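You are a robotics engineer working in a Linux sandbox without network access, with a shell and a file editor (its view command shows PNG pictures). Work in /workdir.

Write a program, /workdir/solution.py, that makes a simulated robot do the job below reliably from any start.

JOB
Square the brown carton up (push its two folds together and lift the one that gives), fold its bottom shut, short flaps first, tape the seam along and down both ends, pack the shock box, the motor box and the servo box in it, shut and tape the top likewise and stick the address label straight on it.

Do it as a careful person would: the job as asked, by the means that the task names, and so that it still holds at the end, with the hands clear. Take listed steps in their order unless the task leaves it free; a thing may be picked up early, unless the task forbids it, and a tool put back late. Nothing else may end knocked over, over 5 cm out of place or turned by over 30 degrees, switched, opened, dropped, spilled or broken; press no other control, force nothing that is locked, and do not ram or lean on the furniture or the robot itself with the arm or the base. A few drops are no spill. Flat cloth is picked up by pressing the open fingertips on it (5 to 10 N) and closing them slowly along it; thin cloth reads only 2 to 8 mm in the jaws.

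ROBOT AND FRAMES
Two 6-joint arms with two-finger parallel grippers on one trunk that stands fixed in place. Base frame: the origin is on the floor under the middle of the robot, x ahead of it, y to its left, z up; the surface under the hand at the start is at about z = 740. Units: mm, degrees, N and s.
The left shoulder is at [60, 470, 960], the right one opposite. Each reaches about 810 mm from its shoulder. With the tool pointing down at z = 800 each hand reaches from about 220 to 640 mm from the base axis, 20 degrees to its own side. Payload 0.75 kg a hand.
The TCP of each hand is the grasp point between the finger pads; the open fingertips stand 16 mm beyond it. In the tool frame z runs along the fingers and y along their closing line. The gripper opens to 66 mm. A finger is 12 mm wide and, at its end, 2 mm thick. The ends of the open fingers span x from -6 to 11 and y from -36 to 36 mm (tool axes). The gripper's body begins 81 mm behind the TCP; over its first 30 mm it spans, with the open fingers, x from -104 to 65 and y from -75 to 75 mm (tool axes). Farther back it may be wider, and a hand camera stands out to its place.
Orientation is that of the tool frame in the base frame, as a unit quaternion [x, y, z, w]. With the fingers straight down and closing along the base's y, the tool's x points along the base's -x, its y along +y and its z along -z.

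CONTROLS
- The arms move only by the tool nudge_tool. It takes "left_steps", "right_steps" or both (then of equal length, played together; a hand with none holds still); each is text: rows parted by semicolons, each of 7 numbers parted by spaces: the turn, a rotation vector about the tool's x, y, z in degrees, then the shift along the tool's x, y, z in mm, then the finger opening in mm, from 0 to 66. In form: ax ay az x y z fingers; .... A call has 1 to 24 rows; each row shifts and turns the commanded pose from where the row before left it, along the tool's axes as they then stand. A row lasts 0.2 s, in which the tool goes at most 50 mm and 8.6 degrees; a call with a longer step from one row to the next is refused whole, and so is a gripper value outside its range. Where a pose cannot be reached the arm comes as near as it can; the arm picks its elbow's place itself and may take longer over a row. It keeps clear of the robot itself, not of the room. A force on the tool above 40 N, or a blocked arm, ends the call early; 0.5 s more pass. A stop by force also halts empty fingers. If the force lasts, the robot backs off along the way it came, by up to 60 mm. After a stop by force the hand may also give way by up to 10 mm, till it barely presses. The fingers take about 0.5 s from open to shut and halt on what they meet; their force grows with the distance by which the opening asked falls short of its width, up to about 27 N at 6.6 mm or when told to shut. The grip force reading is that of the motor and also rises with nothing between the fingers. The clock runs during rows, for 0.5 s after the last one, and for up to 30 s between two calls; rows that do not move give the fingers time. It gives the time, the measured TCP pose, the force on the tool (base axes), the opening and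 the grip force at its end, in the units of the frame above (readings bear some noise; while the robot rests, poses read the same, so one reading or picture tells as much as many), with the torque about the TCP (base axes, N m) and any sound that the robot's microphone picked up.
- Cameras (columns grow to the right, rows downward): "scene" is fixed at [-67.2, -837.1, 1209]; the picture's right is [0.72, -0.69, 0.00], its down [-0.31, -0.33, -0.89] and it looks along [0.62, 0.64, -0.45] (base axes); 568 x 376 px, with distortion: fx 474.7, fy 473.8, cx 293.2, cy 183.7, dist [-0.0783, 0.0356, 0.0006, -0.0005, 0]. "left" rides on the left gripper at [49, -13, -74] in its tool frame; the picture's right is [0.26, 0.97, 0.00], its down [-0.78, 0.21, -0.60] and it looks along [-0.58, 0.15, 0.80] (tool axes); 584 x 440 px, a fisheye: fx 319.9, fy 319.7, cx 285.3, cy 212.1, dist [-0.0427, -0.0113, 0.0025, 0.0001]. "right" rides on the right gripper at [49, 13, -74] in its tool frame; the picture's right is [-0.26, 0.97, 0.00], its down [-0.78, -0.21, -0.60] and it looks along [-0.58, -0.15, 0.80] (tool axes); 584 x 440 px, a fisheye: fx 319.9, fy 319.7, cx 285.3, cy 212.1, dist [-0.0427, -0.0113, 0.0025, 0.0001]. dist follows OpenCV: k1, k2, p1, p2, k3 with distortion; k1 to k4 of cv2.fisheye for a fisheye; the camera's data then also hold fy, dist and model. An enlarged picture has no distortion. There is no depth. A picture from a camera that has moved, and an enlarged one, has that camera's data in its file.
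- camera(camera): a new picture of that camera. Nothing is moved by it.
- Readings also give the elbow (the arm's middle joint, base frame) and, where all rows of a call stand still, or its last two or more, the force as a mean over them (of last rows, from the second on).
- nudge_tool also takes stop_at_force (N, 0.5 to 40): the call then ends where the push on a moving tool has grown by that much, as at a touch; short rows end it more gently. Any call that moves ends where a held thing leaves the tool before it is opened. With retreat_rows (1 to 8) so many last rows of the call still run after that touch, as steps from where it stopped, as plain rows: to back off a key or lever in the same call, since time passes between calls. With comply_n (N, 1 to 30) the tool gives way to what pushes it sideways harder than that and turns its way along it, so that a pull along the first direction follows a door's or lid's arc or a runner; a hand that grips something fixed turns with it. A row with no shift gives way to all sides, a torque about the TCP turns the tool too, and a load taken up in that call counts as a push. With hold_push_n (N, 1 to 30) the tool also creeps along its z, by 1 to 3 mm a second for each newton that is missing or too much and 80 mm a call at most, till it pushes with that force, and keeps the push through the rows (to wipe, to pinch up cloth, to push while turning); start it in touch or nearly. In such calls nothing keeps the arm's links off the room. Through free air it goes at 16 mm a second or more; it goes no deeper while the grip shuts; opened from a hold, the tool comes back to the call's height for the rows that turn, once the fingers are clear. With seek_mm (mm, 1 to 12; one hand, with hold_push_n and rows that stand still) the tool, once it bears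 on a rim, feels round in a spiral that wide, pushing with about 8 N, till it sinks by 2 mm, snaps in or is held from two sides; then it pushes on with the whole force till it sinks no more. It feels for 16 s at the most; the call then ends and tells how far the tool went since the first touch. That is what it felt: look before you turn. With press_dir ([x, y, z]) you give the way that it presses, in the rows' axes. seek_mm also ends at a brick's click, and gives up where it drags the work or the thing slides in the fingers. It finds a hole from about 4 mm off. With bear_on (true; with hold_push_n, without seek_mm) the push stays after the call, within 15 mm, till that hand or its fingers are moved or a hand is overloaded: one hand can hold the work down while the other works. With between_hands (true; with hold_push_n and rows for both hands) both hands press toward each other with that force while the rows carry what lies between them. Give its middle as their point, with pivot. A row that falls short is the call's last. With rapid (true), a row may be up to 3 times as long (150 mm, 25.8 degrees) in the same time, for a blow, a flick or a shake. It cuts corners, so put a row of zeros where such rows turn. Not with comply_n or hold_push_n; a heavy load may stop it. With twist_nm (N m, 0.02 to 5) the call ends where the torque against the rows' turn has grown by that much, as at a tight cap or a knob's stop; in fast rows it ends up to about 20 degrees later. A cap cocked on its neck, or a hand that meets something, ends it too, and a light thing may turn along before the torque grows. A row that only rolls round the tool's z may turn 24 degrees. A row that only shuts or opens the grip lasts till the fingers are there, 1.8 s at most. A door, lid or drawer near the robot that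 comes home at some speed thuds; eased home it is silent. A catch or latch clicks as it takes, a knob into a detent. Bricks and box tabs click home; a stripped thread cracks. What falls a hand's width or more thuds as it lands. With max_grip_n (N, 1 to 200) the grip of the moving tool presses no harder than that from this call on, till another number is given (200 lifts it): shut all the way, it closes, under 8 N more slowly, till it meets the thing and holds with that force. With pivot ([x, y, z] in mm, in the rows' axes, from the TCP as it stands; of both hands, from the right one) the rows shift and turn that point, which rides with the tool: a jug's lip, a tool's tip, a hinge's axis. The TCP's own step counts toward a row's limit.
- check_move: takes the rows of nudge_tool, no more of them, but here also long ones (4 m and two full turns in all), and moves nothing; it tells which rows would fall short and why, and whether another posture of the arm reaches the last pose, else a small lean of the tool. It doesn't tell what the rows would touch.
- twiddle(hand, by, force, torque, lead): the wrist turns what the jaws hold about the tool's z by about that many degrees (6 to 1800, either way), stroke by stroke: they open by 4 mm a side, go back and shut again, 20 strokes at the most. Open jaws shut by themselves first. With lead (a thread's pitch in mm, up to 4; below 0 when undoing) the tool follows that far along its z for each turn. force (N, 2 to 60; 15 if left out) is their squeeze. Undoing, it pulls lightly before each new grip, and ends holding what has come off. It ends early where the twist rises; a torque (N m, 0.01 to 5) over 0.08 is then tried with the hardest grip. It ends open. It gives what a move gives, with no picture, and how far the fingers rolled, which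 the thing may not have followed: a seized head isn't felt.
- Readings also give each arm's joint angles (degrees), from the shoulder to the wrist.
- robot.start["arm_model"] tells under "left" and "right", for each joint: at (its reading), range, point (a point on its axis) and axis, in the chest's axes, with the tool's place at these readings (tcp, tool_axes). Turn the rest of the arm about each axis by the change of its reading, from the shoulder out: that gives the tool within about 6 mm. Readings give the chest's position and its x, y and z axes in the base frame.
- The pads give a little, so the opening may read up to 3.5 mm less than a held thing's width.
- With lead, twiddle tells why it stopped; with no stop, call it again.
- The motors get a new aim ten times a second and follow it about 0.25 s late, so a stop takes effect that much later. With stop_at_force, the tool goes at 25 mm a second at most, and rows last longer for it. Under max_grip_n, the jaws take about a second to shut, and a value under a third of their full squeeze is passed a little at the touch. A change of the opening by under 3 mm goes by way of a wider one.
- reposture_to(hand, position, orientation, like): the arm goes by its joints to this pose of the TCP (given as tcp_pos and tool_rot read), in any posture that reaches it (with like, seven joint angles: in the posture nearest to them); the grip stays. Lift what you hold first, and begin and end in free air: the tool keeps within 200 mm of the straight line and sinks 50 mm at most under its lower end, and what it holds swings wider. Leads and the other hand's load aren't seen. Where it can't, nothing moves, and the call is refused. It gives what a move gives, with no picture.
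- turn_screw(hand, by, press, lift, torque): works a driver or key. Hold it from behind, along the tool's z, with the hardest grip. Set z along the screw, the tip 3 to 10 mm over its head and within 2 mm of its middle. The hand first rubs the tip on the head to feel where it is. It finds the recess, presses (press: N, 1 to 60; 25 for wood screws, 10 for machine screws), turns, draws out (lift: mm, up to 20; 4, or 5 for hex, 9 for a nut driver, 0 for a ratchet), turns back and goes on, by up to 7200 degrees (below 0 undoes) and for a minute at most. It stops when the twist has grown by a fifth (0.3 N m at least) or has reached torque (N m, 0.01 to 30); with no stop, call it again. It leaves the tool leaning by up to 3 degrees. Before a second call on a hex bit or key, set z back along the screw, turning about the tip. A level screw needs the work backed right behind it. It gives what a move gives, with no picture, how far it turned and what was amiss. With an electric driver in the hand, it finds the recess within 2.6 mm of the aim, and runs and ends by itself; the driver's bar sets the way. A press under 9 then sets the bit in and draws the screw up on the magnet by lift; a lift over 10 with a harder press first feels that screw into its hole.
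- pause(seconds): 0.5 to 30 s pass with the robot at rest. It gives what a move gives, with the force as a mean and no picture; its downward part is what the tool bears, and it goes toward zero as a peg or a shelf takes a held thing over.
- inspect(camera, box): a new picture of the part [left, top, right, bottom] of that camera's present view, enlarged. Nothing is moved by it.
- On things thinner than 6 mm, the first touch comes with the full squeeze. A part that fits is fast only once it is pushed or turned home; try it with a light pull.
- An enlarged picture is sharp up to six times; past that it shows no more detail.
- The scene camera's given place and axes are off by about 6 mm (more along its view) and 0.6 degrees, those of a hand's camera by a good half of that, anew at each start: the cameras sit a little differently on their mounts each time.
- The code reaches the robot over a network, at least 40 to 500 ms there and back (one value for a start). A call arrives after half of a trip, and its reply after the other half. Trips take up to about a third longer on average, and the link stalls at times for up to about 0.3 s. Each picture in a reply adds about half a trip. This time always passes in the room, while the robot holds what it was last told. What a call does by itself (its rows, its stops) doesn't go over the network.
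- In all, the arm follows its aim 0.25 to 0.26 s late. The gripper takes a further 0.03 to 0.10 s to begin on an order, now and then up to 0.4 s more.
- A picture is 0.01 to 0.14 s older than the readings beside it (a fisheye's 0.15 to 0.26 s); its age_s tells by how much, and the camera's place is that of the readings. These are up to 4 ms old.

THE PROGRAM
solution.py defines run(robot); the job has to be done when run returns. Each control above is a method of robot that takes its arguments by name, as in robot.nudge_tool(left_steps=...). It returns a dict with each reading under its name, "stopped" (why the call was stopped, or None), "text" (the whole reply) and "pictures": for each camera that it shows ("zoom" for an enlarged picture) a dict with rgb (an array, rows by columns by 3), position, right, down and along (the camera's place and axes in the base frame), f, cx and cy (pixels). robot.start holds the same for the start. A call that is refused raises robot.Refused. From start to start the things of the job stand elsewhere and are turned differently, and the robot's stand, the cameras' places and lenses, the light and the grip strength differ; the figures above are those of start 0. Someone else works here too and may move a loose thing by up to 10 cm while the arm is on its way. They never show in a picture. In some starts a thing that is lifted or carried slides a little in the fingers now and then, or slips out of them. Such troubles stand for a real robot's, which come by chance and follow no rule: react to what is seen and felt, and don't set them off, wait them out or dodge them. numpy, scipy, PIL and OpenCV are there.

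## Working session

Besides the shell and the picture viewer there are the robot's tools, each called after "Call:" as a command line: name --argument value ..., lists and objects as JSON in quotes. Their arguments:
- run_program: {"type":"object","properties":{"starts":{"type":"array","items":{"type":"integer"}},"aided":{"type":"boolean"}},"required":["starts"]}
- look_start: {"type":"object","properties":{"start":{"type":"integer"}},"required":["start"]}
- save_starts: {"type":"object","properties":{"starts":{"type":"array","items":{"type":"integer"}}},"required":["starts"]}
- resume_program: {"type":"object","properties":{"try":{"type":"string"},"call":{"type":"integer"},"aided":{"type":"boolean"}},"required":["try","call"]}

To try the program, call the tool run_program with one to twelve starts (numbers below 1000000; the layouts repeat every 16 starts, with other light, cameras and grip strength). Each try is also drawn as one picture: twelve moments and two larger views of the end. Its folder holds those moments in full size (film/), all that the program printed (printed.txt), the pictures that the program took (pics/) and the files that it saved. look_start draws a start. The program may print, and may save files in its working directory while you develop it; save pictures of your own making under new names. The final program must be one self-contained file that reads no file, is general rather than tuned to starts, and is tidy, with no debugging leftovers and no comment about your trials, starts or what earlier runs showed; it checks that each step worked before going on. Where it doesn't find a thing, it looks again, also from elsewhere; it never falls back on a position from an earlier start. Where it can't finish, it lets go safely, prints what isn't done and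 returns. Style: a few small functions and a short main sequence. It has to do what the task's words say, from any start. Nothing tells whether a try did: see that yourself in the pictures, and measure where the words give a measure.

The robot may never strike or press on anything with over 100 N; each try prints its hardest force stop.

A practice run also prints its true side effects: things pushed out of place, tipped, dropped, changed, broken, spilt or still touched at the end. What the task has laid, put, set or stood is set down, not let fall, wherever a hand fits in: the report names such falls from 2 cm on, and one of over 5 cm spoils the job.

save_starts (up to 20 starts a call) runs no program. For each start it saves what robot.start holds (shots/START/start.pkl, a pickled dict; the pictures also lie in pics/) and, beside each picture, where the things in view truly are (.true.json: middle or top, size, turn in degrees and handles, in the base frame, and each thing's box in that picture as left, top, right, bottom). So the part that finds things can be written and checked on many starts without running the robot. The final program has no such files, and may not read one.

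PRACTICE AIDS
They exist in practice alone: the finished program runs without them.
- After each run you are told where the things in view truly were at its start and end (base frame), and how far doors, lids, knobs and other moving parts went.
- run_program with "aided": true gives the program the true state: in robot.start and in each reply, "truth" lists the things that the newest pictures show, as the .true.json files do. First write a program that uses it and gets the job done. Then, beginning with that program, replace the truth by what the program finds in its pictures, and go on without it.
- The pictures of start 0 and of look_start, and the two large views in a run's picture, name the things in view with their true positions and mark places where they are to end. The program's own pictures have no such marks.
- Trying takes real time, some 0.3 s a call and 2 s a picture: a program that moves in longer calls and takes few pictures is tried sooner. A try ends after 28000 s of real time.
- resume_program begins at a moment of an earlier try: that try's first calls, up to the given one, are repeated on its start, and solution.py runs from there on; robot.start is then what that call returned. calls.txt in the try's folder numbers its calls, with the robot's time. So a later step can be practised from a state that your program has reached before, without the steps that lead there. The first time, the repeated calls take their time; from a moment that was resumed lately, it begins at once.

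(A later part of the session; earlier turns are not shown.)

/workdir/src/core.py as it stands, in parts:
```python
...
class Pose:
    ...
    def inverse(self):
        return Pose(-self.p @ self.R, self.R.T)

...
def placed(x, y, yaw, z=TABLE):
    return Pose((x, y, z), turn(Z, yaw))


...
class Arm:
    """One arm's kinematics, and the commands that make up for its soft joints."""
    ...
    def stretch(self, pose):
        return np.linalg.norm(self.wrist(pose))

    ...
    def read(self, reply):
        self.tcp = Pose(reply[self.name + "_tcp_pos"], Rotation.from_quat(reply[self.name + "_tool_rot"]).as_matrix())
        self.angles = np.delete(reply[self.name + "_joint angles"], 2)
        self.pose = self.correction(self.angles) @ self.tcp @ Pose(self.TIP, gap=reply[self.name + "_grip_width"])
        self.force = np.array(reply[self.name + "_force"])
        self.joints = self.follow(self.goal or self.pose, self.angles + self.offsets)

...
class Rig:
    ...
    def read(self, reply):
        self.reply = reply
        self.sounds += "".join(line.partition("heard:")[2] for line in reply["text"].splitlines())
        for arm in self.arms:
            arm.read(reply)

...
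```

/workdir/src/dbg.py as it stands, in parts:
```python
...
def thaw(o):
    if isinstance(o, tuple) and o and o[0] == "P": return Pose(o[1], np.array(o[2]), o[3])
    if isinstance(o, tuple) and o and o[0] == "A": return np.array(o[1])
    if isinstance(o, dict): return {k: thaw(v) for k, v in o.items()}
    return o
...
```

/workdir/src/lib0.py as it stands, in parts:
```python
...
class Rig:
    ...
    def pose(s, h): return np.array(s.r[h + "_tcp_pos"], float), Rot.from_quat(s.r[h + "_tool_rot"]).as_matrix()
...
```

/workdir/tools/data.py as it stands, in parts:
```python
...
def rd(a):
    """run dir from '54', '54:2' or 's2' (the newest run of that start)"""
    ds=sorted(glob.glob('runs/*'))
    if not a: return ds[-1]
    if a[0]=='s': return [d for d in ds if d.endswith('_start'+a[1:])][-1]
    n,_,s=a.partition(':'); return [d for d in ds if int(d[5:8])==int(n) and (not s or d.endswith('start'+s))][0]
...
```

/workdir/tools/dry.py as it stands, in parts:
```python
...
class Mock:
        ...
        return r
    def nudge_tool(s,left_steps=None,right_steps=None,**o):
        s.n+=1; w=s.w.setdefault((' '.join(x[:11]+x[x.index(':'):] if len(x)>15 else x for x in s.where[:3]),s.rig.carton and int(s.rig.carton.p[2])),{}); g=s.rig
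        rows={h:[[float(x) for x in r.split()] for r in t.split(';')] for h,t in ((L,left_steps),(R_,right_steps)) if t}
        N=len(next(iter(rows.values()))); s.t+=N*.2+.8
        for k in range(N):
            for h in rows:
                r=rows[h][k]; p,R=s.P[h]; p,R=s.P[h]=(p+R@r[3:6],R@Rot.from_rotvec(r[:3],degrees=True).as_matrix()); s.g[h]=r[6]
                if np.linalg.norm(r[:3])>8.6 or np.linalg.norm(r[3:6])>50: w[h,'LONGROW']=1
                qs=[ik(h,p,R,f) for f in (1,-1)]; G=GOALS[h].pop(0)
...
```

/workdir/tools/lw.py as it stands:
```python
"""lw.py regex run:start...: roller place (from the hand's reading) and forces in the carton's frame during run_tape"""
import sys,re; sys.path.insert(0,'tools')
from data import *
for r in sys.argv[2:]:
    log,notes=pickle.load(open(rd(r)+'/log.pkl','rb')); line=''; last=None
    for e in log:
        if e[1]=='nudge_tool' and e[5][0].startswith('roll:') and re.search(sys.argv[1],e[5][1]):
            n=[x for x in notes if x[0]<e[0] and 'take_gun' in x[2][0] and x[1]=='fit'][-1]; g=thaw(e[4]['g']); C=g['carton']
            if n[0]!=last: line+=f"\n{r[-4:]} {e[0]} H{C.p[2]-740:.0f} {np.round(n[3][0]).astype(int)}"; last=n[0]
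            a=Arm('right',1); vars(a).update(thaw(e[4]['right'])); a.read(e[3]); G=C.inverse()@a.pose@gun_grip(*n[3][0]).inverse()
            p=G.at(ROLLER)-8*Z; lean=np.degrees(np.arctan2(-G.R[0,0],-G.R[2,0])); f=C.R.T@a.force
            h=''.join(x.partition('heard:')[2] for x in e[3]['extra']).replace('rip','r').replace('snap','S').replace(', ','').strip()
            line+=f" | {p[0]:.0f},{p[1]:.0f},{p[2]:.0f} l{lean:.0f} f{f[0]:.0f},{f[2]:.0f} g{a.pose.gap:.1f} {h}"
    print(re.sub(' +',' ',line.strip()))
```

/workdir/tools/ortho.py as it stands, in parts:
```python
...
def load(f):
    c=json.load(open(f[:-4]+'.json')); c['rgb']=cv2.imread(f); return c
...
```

View /workdir/tmp/t.jpg

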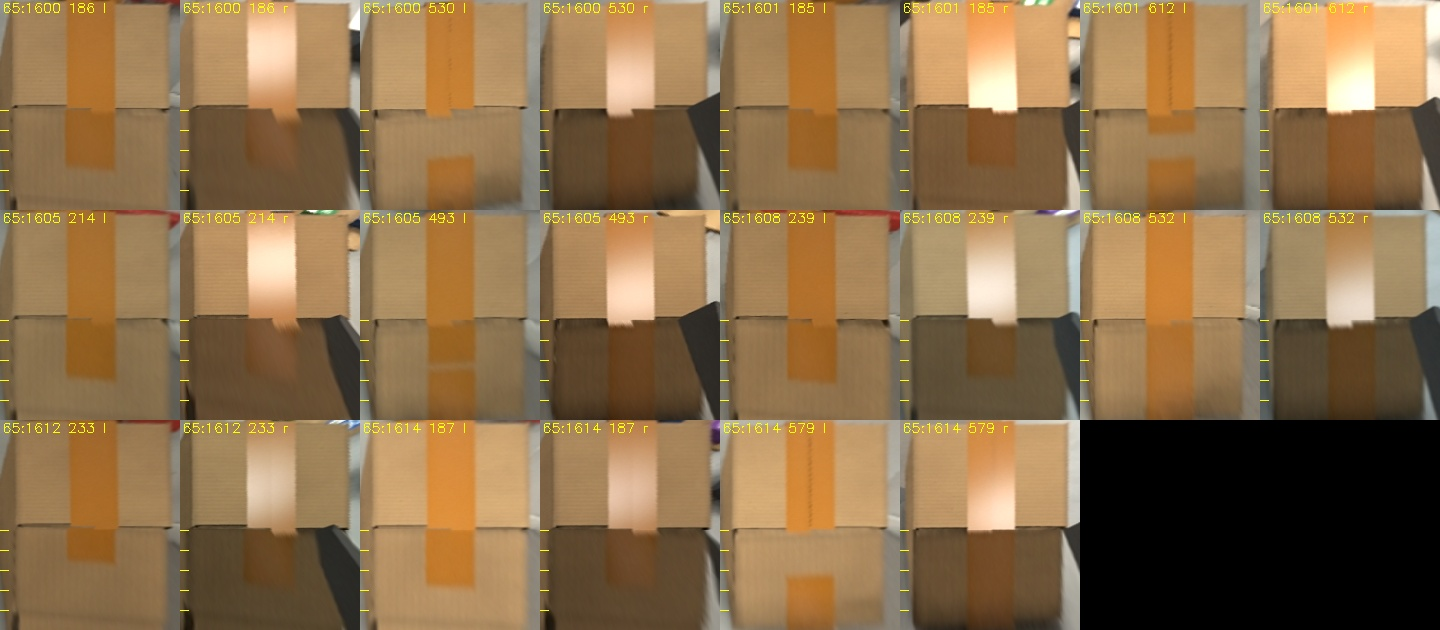

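```bash
cd /workdir && cat > tools/mv.py <<'E'
"""how the carton moved in each tape run (its own axes), and the left hand's hold"""
import sys,re; sys.path.insert(0,'tools')
from data import *
for r in sys.argv[1:]:
    log,notes=pickle.load(open(rd(r)+'/log.pkl','rb')); loc=[x for x in notes if x[1]=='fit' and x[2][0].startswith('locate')]
    for a,b in zip(loc,loc[1:]):
        es=[e for e in log if a[0]-6<e[0]<b[0] and e[1]=='nudge_tool']
        if not any(e[5][0].startswith('roll:') for e in es): continue
        A,B=placed(*a[3][0][:3]),placed(*b[3][0][:3]); D=A.inverse()@B; s=f'{r[-4:]} {b[0]} moved {D.p[0]:.0f},{D.p[1]:.0f} yaw {D.yaw:.1f}'
        for e in es:
            if 'left_steps' in e[2] and np.linalg.norm(e[4]['left']['push'][1])>10:
                m=Arm('left',-1); vars(m).update(thaw(e[4]['left'])); m.read(e[3])
                s+=f" | L e{np.round(A.R.T@(m.pose.p-m.goal.p)).astype(int)} f{np.round(A.R.T@m.force).astype(int)} tilt{np.degrees(np.arccos(-m.goal.R[2,2])):.0f} str{m.stretch(m.goal):.0f} q2 {m.angles[1]:.0f}"
        print(re.sub(' +',' ',s))
E
python3 tools/mv.py 65:1600 65:1601 65:1605 65:1608 65:1612 65:1614 65:1615;  python3 tools/lw.py '101[1458]' 65:1608 65:1612 65:1615 | grep H171 | cut -c1-330
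```

```text
1600 186 moved -3,2 yaw -0.1 | L e[ 2 -4 5] f[-4 0 20] tilt60 str567 q2 51 | L e[2 0 4] f[-1 0 23] tilt58 str575 q2 52
1600 475 moved 1,0 yaw 0.1 | L e[ 3 -2 0] f[-6 1 20] tilt54 str570 q2 57 | L e[2 0 0] f[ 1 1 19] tilt58 str558 q2 56
1600 530 moved -22,-2 yaw 2.8 | L e[ 1 -1 0] f[ 1 0 19] tilt58 str557 q2 56
1601 185 moved -5,3 yaw -0.9 | L e[ 2 -8 1] f[-3 0 22] tilt48 str561 q2 46 | L e[1 2 2] f[-5 -1 22] tilt50 str546 q2 43
1601 502 moved -8,-2 yaw 1.8 | L e[ 5 -7 -2] f[-3 0 19] tilt48 str549 q2 50 | L e[ 5 1 -2] f[-1 0 18] tilt50 str543 q2 49
1601 555 moved -5,2 yaw -0.6 | L e[ 5 3 -2] f[-3 -2 18] tilt50 str546 q2 50
1601 612 moved -11,4 yaw -0.8 | L e[ 6 4 -2] f[-4 -1 18] tilt50 str553 q2 52
1605 214 moved -7,-3 yaw 1.3 | L e[ 2 -3 3] f[-7 3 22] tilt60 str569 q2 51 | L e[ 2 -2 3] f[-8 -2 21] tilt58 str577 q2 53
1605 493 moved -24,-6 yaw 5.0 | L e[ 4 -7 -1] f[ 8 0 20] tilt54 str570 q2 56 | L e[ 3 1 -1] f[-2 -1 17] tilt58 str556 q2 54
1608 185 moved -0,-1 yaw -0.0 | L e[ 2 -11 1] f[-8 0 22] tilt48 str571 q2 48 | L e[ 2 -2 2] f[-4 -1 22] tilt50 str550 q2 44
1608 239 moved 2,11 yaw -6.2 | L e[1 1 2] f[-3 0 21] tilt50 str550 q2 44
1608 532 moved 2,1 yaw -0.3 | L e[ 4 -13 -3] f[-1 -1 23] tilt48 str550 q2 50 | L e[ 5 -4 -3] f[ 2 0 18] tilt50 str554 q2 52
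1612 178 moved 2,-1 yaw -0.1 | L e[ 2 -4 3] f[-8 2 22] tilt60 str567 q2 51
1612 233 moved -9,1 yaw 0.7 | L e[1 0 3] f[-5 -1 20] tilt58 str569 q2 52
1612 525 moved -5,-1 yaw 1.0 | L e[ 3 -6 -1] f[-1 0 22] tilt54 str571 q2 58 | L e[ 5 0 -1] f[-6 -1 20] tilt50 str564 q2 55
1612 576 moved -5,6 yaw -1.9 | L e[ 4 1 -1] f[-4 -2 19] tilt50 str567 q2 56
1612 626 moved -6,7 yaw -2.2 | L e[ 2 -2 0] f[ 2 0 18] tilt65 str547 q2 56
1614 187 moved -10,-3 yaw 0.2 | L e[ 2 -6 3] f[-8 1 24] tilt48 str566 q2 47 | L e[3 1 3] f[-5 -2 23] tilt50 str555 q2 44
1614 473 moved -7,-3 yaw 1.7 | L e[ 2 -12 0] f[-6 2 21] tilt48 str556 q2 51 | L e[ 3 -3 0] f[-1 -1 20] tilt50 str547 q2 50
1614 523 moved -10,5 yaw -0.6 | L e[ 3 -1 0] f[-3 -1 19] tilt50 str549 q2 51
1614 579 moved -20,5 yaw 0.5 | L e[ 2 -1 0] f[-5 -1 22] tilt50 str561 q2 53
1615 180 moved 4,-0 yaw 0.5 | L e[-1 -2 1] f[-7 2 20] tilt65 str580 q2 57
1615 232 moved -9,-16 yaw -6.1 | L e[-2 0 2] f[ 0 0 20] tilt65 str567 q2 54
1615 286 moved -95,7 yaw -32.0 | L e[ 3 -3 -1] f[-4 -2 18] tilt65 str598 q2 64
1608 156 H171 [50 12 -4] | -96,4,-26 l-13 f-6,-8 g25.0 r | -94,2,1 l-13 f-5,-9 g25.3 r | -93,-1,30 l-14 f0,-8 g22.0 | -91,-0,29 l-15 f-2,-1 g22.0 | 7,0,13 l-16 f-3,6 g22.3 rr
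1608 210 H171 [51 13 -4] | -92,5,-24 l-13 f-4,-8 g23.7 r | -90,2,1 l-14 f-6,-7 g23.7 r | -93,-1,30 l-14 f-0,-8 g22.0 | -92,2,28 l-15 f-4,-2 g22.0 | 5,2,11 l-16 f-3,4 g22.6 rrr
1612 157 H171 [47 9 -7] | -99,5,-24 l-13 f-7,-9 g23.6 r | -98,5,2 l-13 f-6,-8 g23.6 | -92,6,-23 l-13 f-7,-8 g24.3 | -90,6,2 l-14 f-7,-7 g24.3 | -83,6,-24 l-14 f-8,-8 g25.6 | -79,5,3 l-15 f-6,-8 g25.8 
1612 203 H171 [48 8 -5] | -100,4,-25 l-12 f-6,-8 g24.0 r | -99,3,2 l-13 f-6,-7 g24.0 r | -92,-1,32 l-14 f1,-8 g22.0 | -90,0,28 l-15 f-3,-1 g22.0 | 8,2,13 l-17 f-2,5 g22.0 rr
1615 159 H171 [29 11 14] | -88,-0,-18 l-15 f-4,-8 g23.7 r | -87,-0,5 l-15 f-4,-8 g23.7 | -80,-1,-15 l-16 f-5,-7 g24.5 | -79,0,6 l-16 f-5,-8 g24.5 | -70,1,-16 l-17 f-5,-8 g25.2 | -67,1,7 l-18 f-4,-9 g25.5 
1615 205 H171 [51 7 -3] | -98,3,-21 l-13 f-8,-8 g23.2 r | -97,3,2 l-13 f-6,-8 g23.2 rr | -93,-1,30 l-14 f1,-8 g21.6 | -92,0,28 l-15 f-3,-2 g21.6 | 5,0,12 l-16 f-3,5 g21.6 rrr
1615 257 H171 [49 5 -7] | -90,1,-20 l-14 f-4,-7 g23.5 | -87,2,5 l-14 f-4,-6 g23.5 | -83,1,-21 l-15 f-5,-8 g23.6 r | -80,2,5 l-15 f-5,-7 g23.6 rr | -91,-3,33 l-14 f1,-7 g22.0 | -90,-0,29 l-15 f-4,-2 g22.0 | 5,3,9 l-16 f-2,1 g21.9 rr
1615 311 H171 [43 -3 3] | -74,5,-17 l-17 f0,-8 g21.6 | -73,3,11 l-17 f-0,-7 g21.6 | -64,5,-14 l-19 f-0,-8 g21.6 | -64,3,15 l-19 f-1,-7 g21.6 | -56,7,-13 l-20 f0,-6 g21.6 | -52,6,17 l-20 f-1,-7 g21.6
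```

```bash
cd /workdir; wc -l src/*.py; cat src/core.py
```

```text
   309 src/core.py
    67 src/dbg.py
     4 src/e1.py
    31 src/e1_025.py
    39 src/e1_026.py
    14 src/e1_027.py
    22 src/e1_031.py
    30 src/e1_033.py
    16 src/e1_034.py
    25 src/e1_037.py
    29 src/e1_038.py
    26 src/e1_039.py
    19 src/e1_041.py
    19 src/e1_042.py
    18 src/e1_043.py
    69 src/e1_044.py
    69 src/e1_046.py
    66 src/e1_047.py
    58 src/e1_048.py
    67 src/e1_050.py
     4 src/e2.py
    25 src/e_sq.py
   669 src/job.py
   167 src/lib0.py
   267 src/vision.py
    78 src/vision_0.py
  2207 total
import contextlib
import functools

import cv2
import numpy as np
from scipy.optimize import least_squares
from scipy.spatial.transform import Rotation

X, Y, Z = np.eye(3)
TABLE = 740.0


class Failed(Exception):
    """A step of the job could not be done."""


def require(condition, complaint):
    if not condition:
        raise Failed(complaint)


# ---------------------------------------------------------------- geometry

def sin(deg):
    return np.sin(np.radians(deg))


def cos(deg):
    return np.cos(np.radians(deg))


def unit(v):
    return np.asarray(v, float) / np.linalg.norm(v)


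def heading(v):
    return np.degrees(np.arctan2(v[1], v[0]))


def wrap(deg, period=360):
    return (deg + period / 2) % period - period / 2


def turn(axis, deg=1.0):
    return Rotation.from_rotvec(np.asarray(axis, float) * deg, degrees=True).as_matrix()


def rotvec(R):
    return Rotation.from_matrix(R).as_rotvec(degrees=True)


def axes(z, x):
    """The orientation with its z along z and its x as near to x as can be."""
    z = unit(z)
    y = unit(np.cross(z, x))
    return np.column_stack([np.cross(y, z), y, z])


def pointing(azimuth, tilt=0.0, roll=0.0):
    """Fingers raised by tilt from straight down toward azimuth; without roll the camera is below."""
    return turn(Z, azimuth) @ turn(Y, 180 - tilt) @ turn(Z, roll)


class Pose:
    """A place p with axes R. For a hand, p lies between the fingertips and gap is their opening."""

    def __init__(self, p=(0, 0, 0), R=np.eye(3), gap=None):
        self.p, self.R, self.gap = np.array(p, float), R, gap

    def __matmul__(self, other):
        return Pose(self.at(other.p), self.R @ other.R, other.gap)

    def __add__(self, shift):
        return Pose(self.p + shift, self.R, self.gap)

    def at(self, points):
        return np.asarray(points, float) @ self.R.T + self.p

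    def inverse(self):
        return Pose(-self.p @ self.R, self.R.T)

    def opened(self, gap):
        return Pose(self.p, self.R, gap)

    def toward(self, other, part):
        R = self.R @ turn(rotvec(self.R.T @ other.R), part)
        return Pose(self.p + (other.p - self.p) * part, R, other.gap)

    def rows_to(self, other, speed, spin):
        return max(np.linalg.norm(other.p - self.p) / speed, np.linalg.norm(rotvec(self.R.T @ other.R)) / spin)

    @property
    def yaw(self):
        return heading(self.R[:, 0])


def placed(x, y, yaw, z=TABLE):
    return Pose((x, y, z), turn(Z, yaw))


# ---------------------------------------------------------------- arms

class Arm:
    """One arm's kinematics, and the commands that make up for its soft joints."""

    UPPER, FORE, HAND = np.array([59.55, 0, 300]), 300.0, np.array([3, 0, 216.0])
    TIP = np.array([3, 0, 16.0])
    FLANGE = np.column_stack([-Z, Y, X])
    LIMITS = np.array([[-175, -104, 30, -165, -105, -175], [175, 70, 178, 165, 126, 175]])
    STIFFNESS = np.array([1.1, 6.0, 4.0, 1.2, 1.1, 0.2])    # N m per degree

    def __init__(self, name, side):
        self.name = name
        self.shoulder = np.array([60, -470 * side, 960.0])
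        self.signs = np.array([side, 1, 1, side, 1, side])
        self.drag = np.zeros(6)
        self.push = np.zeros(3)
        self.point = np.zeros(3)    # where the push acts, in the hand's axes
        self.offsets = np.zeros(6)    # true joint angles less their readings
        self.mount = Pose()    # where the camera truly sits, seen from where it is said to
        self.goal = self.sent = self.tcp = self.pose = self.joints = self.angles = self.force = None

    def forward(self, joints):
        q = joints * self.signs
        upper = turn(Z, q[0]) @ turn(Y, q[1])
        fore = upper @ turn(Y, q[2] - 90)
        R = fore @ Rotation.from_euler("XYX", q[3:], degrees=True).as_matrix() @ self.FLANGE
        return Pose(self.shoulder + upper @ self.UPPER + fore[:, 0] * self.FORE + R @ self.HAND, R)

    def correction(self, angles):
        """Takes a pose on the hand from where it is read, at these joint readings, to where it is."""
        return self.forward(angles + self.offsets) @ self.forward(angles).inverse()

    def wrist(self, pose):
        return pose.at(-self.HAND) - self.shoulder

    def stretch(self, pose):
        return np.linalg.norm(self.wrist(pose))

    def postures(self, pose):
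        """The two sets of joint angles that reach pose."""
        w, upper = self.wrist(pose), np.linalg.norm(self.UPPER)
        d = min(np.linalg.norm(w), upper + self.FORE - 0.01)
        bend = np.degrees(np.arccos((d * d - upper ** 2 - self.FORE ** 2) / (2 * upper * self.FORE)))
        rise = np.degrees(np.arcsin(unit(w)[2]) + np.arcsin(self.FORE * sin(bend) / d))
        crook = np.degrees(np.arcsin(self.UPPER[0] / upper))
        arm = [heading(w), 90 - rise - crook, bend + crook]
        fore = turn(Z, arm[0]) @ turn(Y, bend - rise)
        a, b, c = Rotation.from_matrix(fore.T @ pose.R @ self.FLANGE.T).as_euler("XYX", degrees=True)
        return [np.r_[arm, a, b, c] * self.signs, np.r_[arm, wrap(a + 180), -b, wrap(c + 180)] * self.signs]

    def follow(self, pose, joints):
        """The joint angles for pose that continue from joints."""
        return min((joints + wrap(q - joints) for q in self.postures(pose)), key=lambda q: abs(q - joints).max())

    def margin(self, joints):
        low, high = self.LIMITS + self.offsets
        return min((joints - low).min(), (high - joints).min())

    def room(self, path, joints):
        """How far the joints stay from their ends along path, starting from joints."""
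        least = self.margin(joints)
        for a, b in zip(path, path[1:]):
            for part in (0.25, 0.5, 0.75, 1):
                joints = self.follow(a.toward(b, part), joints)
                least = min(least, self.margin(joints))
        return least

    def ease(self, path):
        """How many degrees path stays from the joints' ends and from a straight wrist."""
        bent = min(self.postures(pose)[0][4] for pose in path)
        folded = min(map(self.stretch, path)) / 5 - 27
        return min(bent / 2 + 4, folded, max(self.room(path, q) for q in self.postures(path[0])))

    def way_to(self, path):
        """Poses that lead to path[0] by turning the joints evenly, without the hand dipping on the way."""
        start = self.joints
        end = max(self.postures(path[0]), key=lambda q: min(self.room(path, q), 4))
        count = 1 + int(max(abs(end - start).max() / 7, np.linalg.norm(path[0].p - self.goal.p) / 33))
        way = []
        for part in np.arange(1, count) / count:
            q = start + (end - start) * part
            for _ in range(3):
                pose = self.forward(q)
                dip = self.goal.toward(path[0], part).p[2] - pose.p[2]
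                q[:3] = self.postures(pose + Z * max(dip, 0) * 0.7)[0][:3]
            way.append(self.forward(q).opened(path[0].gap))
        return way + [path[0]]

    def command(self, pose, push):
        """What to send so that the hand comes to pose against sag and friction, pushing with push."""
        q = self.follow(pose, self.joints)
        self.drag = np.clip(self.drag + (q - self.joints) / 0.2, -1, 1)
        self.joints, self.goal, self.push = q, pose, push
        out = np.hypot(*self.wrist(pose)[:2]) / 400
        friction = np.array([0.15, 0.2 + 0.42 * out, 0.3, 0.18, 0.22, 0.05])
        sag = np.array([0, 0.25 + 0.67 * out, 0.35, 0, 0, 0])
        if push.any():
            here = self.forward(q).at(self.point)
            levers = np.array([self.forward(q + d).at(self.point) - here for d in np.eye(6) * np.degrees(0.001)])
            q = q + levers @ push / self.STIFFNESS
        q = q + friction * self.drag - sag - self.offsets
        beyond = max(q[1] + 0.5 - self.LIMITS[1, 1], 0)    # the elbow does what the shoulder cannot
        return self.forward(q + beyond * np.array([0, -1, 1.7, 0, 0, 0])).opened(pose.gap)

    def row(self, pose, push):
        """One row of nudge_tool."""
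        to = self.command(pose, push) @ Pose(-self.TIP)
        to = self.sent.toward(to, 1 / max(1, self.sent.rows_to(to, 49.5, 8.5)))
        step, self.sent = self.sent.inverse() @ to, to
        return " ".join(f"{v:.4f}" for v in (*rotvec(step.R), *step.p, pose.gap))

    def read(self, reply):
        self.tcp = Pose(reply[self.name + "_tcp_pos"], Rotation.from_quat(reply[self.name + "_tool_rot"]).as_matrix())
        self.angles = np.delete(reply[self.name + "_joint angles"], 2)
        self.pose = self.correction(self.angles) @ self.tcp @ Pose(self.TIP, gap=reply[self.name + "_grip_width"])
        self.force = np.array(reply[self.name + "_force"])
        self.joints = self.follow(self.goal or self.pose, self.angles + self.offsets)

    def rest(self, gap):
        """Take the measured pose as the commanded one, as the robot does after a stop."""
        self.goal, self.sent = self.pose.opened(gap), self.tcp
        self.joints, self.push = self.follow(self.pose, self.angles + self.offsets), np.zeros(3)


class Rig:
    """Moves the two arms along paths of fingertip poses."""

    def __init__(self, robot):
        self.robot, self.sounds = robot, ""
        self.arms = self.left, self.right = Arm("left", -1), Arm("right", 1)
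        self.wait(0.5)
        for arm in self.arms:
            arm.rest(min(arm.pose.gap, 66))
            self.agree(arm)

    def read(self, reply):
        self.reply = reply
        self.sounds += "".join(line.partition("heard:")[2] for line in reply["text"].splitlines())
        for arm in self.arms:
            arm.read(reply)

    def wait(self, seconds):
        self.read(self.robot.pause(seconds=seconds))

    def agree(self, arm):
        """Make the robot's commanded pose the one that further rows are reckoned from."""
        with contextlib.suppress(self.robot.Refused):
            self.robot.reposture_to(hand=arm.name, position=arm.sent.p.tolist(), like=np.insert(arm.angles, 2, 0).tolist(),
                                    orientation=Rotation.from_matrix(arm.sent.R).as_quat().tolist())

    def move(self, paths, speed=30, spin=7, push=None, build=3, **options):
        """Play the arms' paths together and build up each arm's push, at so many mm, degrees and newtons a row."""
        paths = {arm: path if isinstance(path, list) else [path] for arm, path in paths.items()}
        steps = [{arm: arm.goal for arm in paths}]
        for k in range(max(map(len, paths.values()))):
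            here = steps[-1]
            there = {arm: path[min(k, len(path) - 1)] for arm, path in paths.items()}
            there = {arm: to.opened(here[arm].gap) if to.gap is None else to for arm, to in there.items()}
            count = 1 + int(max(here[arm].rows_to(there[arm], speed, spin) for arm in paths))
            steps += [{arm: here[arm].toward(there[arm], (i + 1) / count) for arm in paths} for i in range(count)]
        for first in range(1, len(steps), 24):
            rows = {arm: [] for arm in paths}
            for k, step in enumerate(steps[first:first + 24], first):
                for arm in paths:
                    change = (push or {}).get(arm, 0) - arm.push
                    change *= min(1, max(build / (np.linalg.norm(change) + 1e-9), 1 / (len(steps) - k)))
                    rows[arm].append(arm.row(step[arm], arm.push + change))
            self.read(self.robot.nudge_tool(**{arm.name + "_steps": ";".join(rows[arm]) for arm in paths}, **options))
            self.check_reply(paths)

    def check_reply(self, moved):
        """After a stop both arms go slack: an arm that was only holding something down takes its push up again."""
        why = self.reply["stopped"]
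        if why:
            holding = [(arm, arm.goal, arm.push) for arm in self.arms if arm not in moved and arm.push.any()]
            for arm in self.arms:
                arm.rest(arm.goal.gap)
            for arm, goal, push in holding:
                self.move({arm: [goal] * 3}, push={arm: push})
            raise Failed(why)
        if "out of reach" in self.reply["text"]:
            for arm in moved:
                arm.rest(arm.goal.gap)
                arm.row(arm.goal, arm.push)
                self.agree(arm)
            raise Failed("a hand cannot reach its place")

    def travel(self, paths, speed=38, spin=7.5, push=None):
        """Bring each arm to the first pose of its path, in the posture from which the rest is easiest."""
        self.move({arm: arm.way_to(path) for arm, path in paths.items()}, speed, spin, push)

    def grip(self, arm, gap, **options):
        self.move({arm: [arm.goal.opened(gap)] * 2}, push={arm: arm.push}, **options)

    def set_down(self, arm, lowest, step=6):
        """Lower the hand till it lags behind or bears on something."""
        def lag():
            return arm.pose.p[2] - arm.goal.p[2] + arm.force[2] / 4

        lags = [lag() + 3]
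        while lags[-1] < min(lags) + 4.5 and arm.goal.p[2] > lowest:
            self.move({arm: [arm.goal + Z * -step] * 3}, push={arm: arm.push})
            lags.append(lag())

    def check_hold(self, arm, least, most, thing):
        require(least < arm.pose.gap < most, f"the {arm.name} hand does not hold the {thing}")
```

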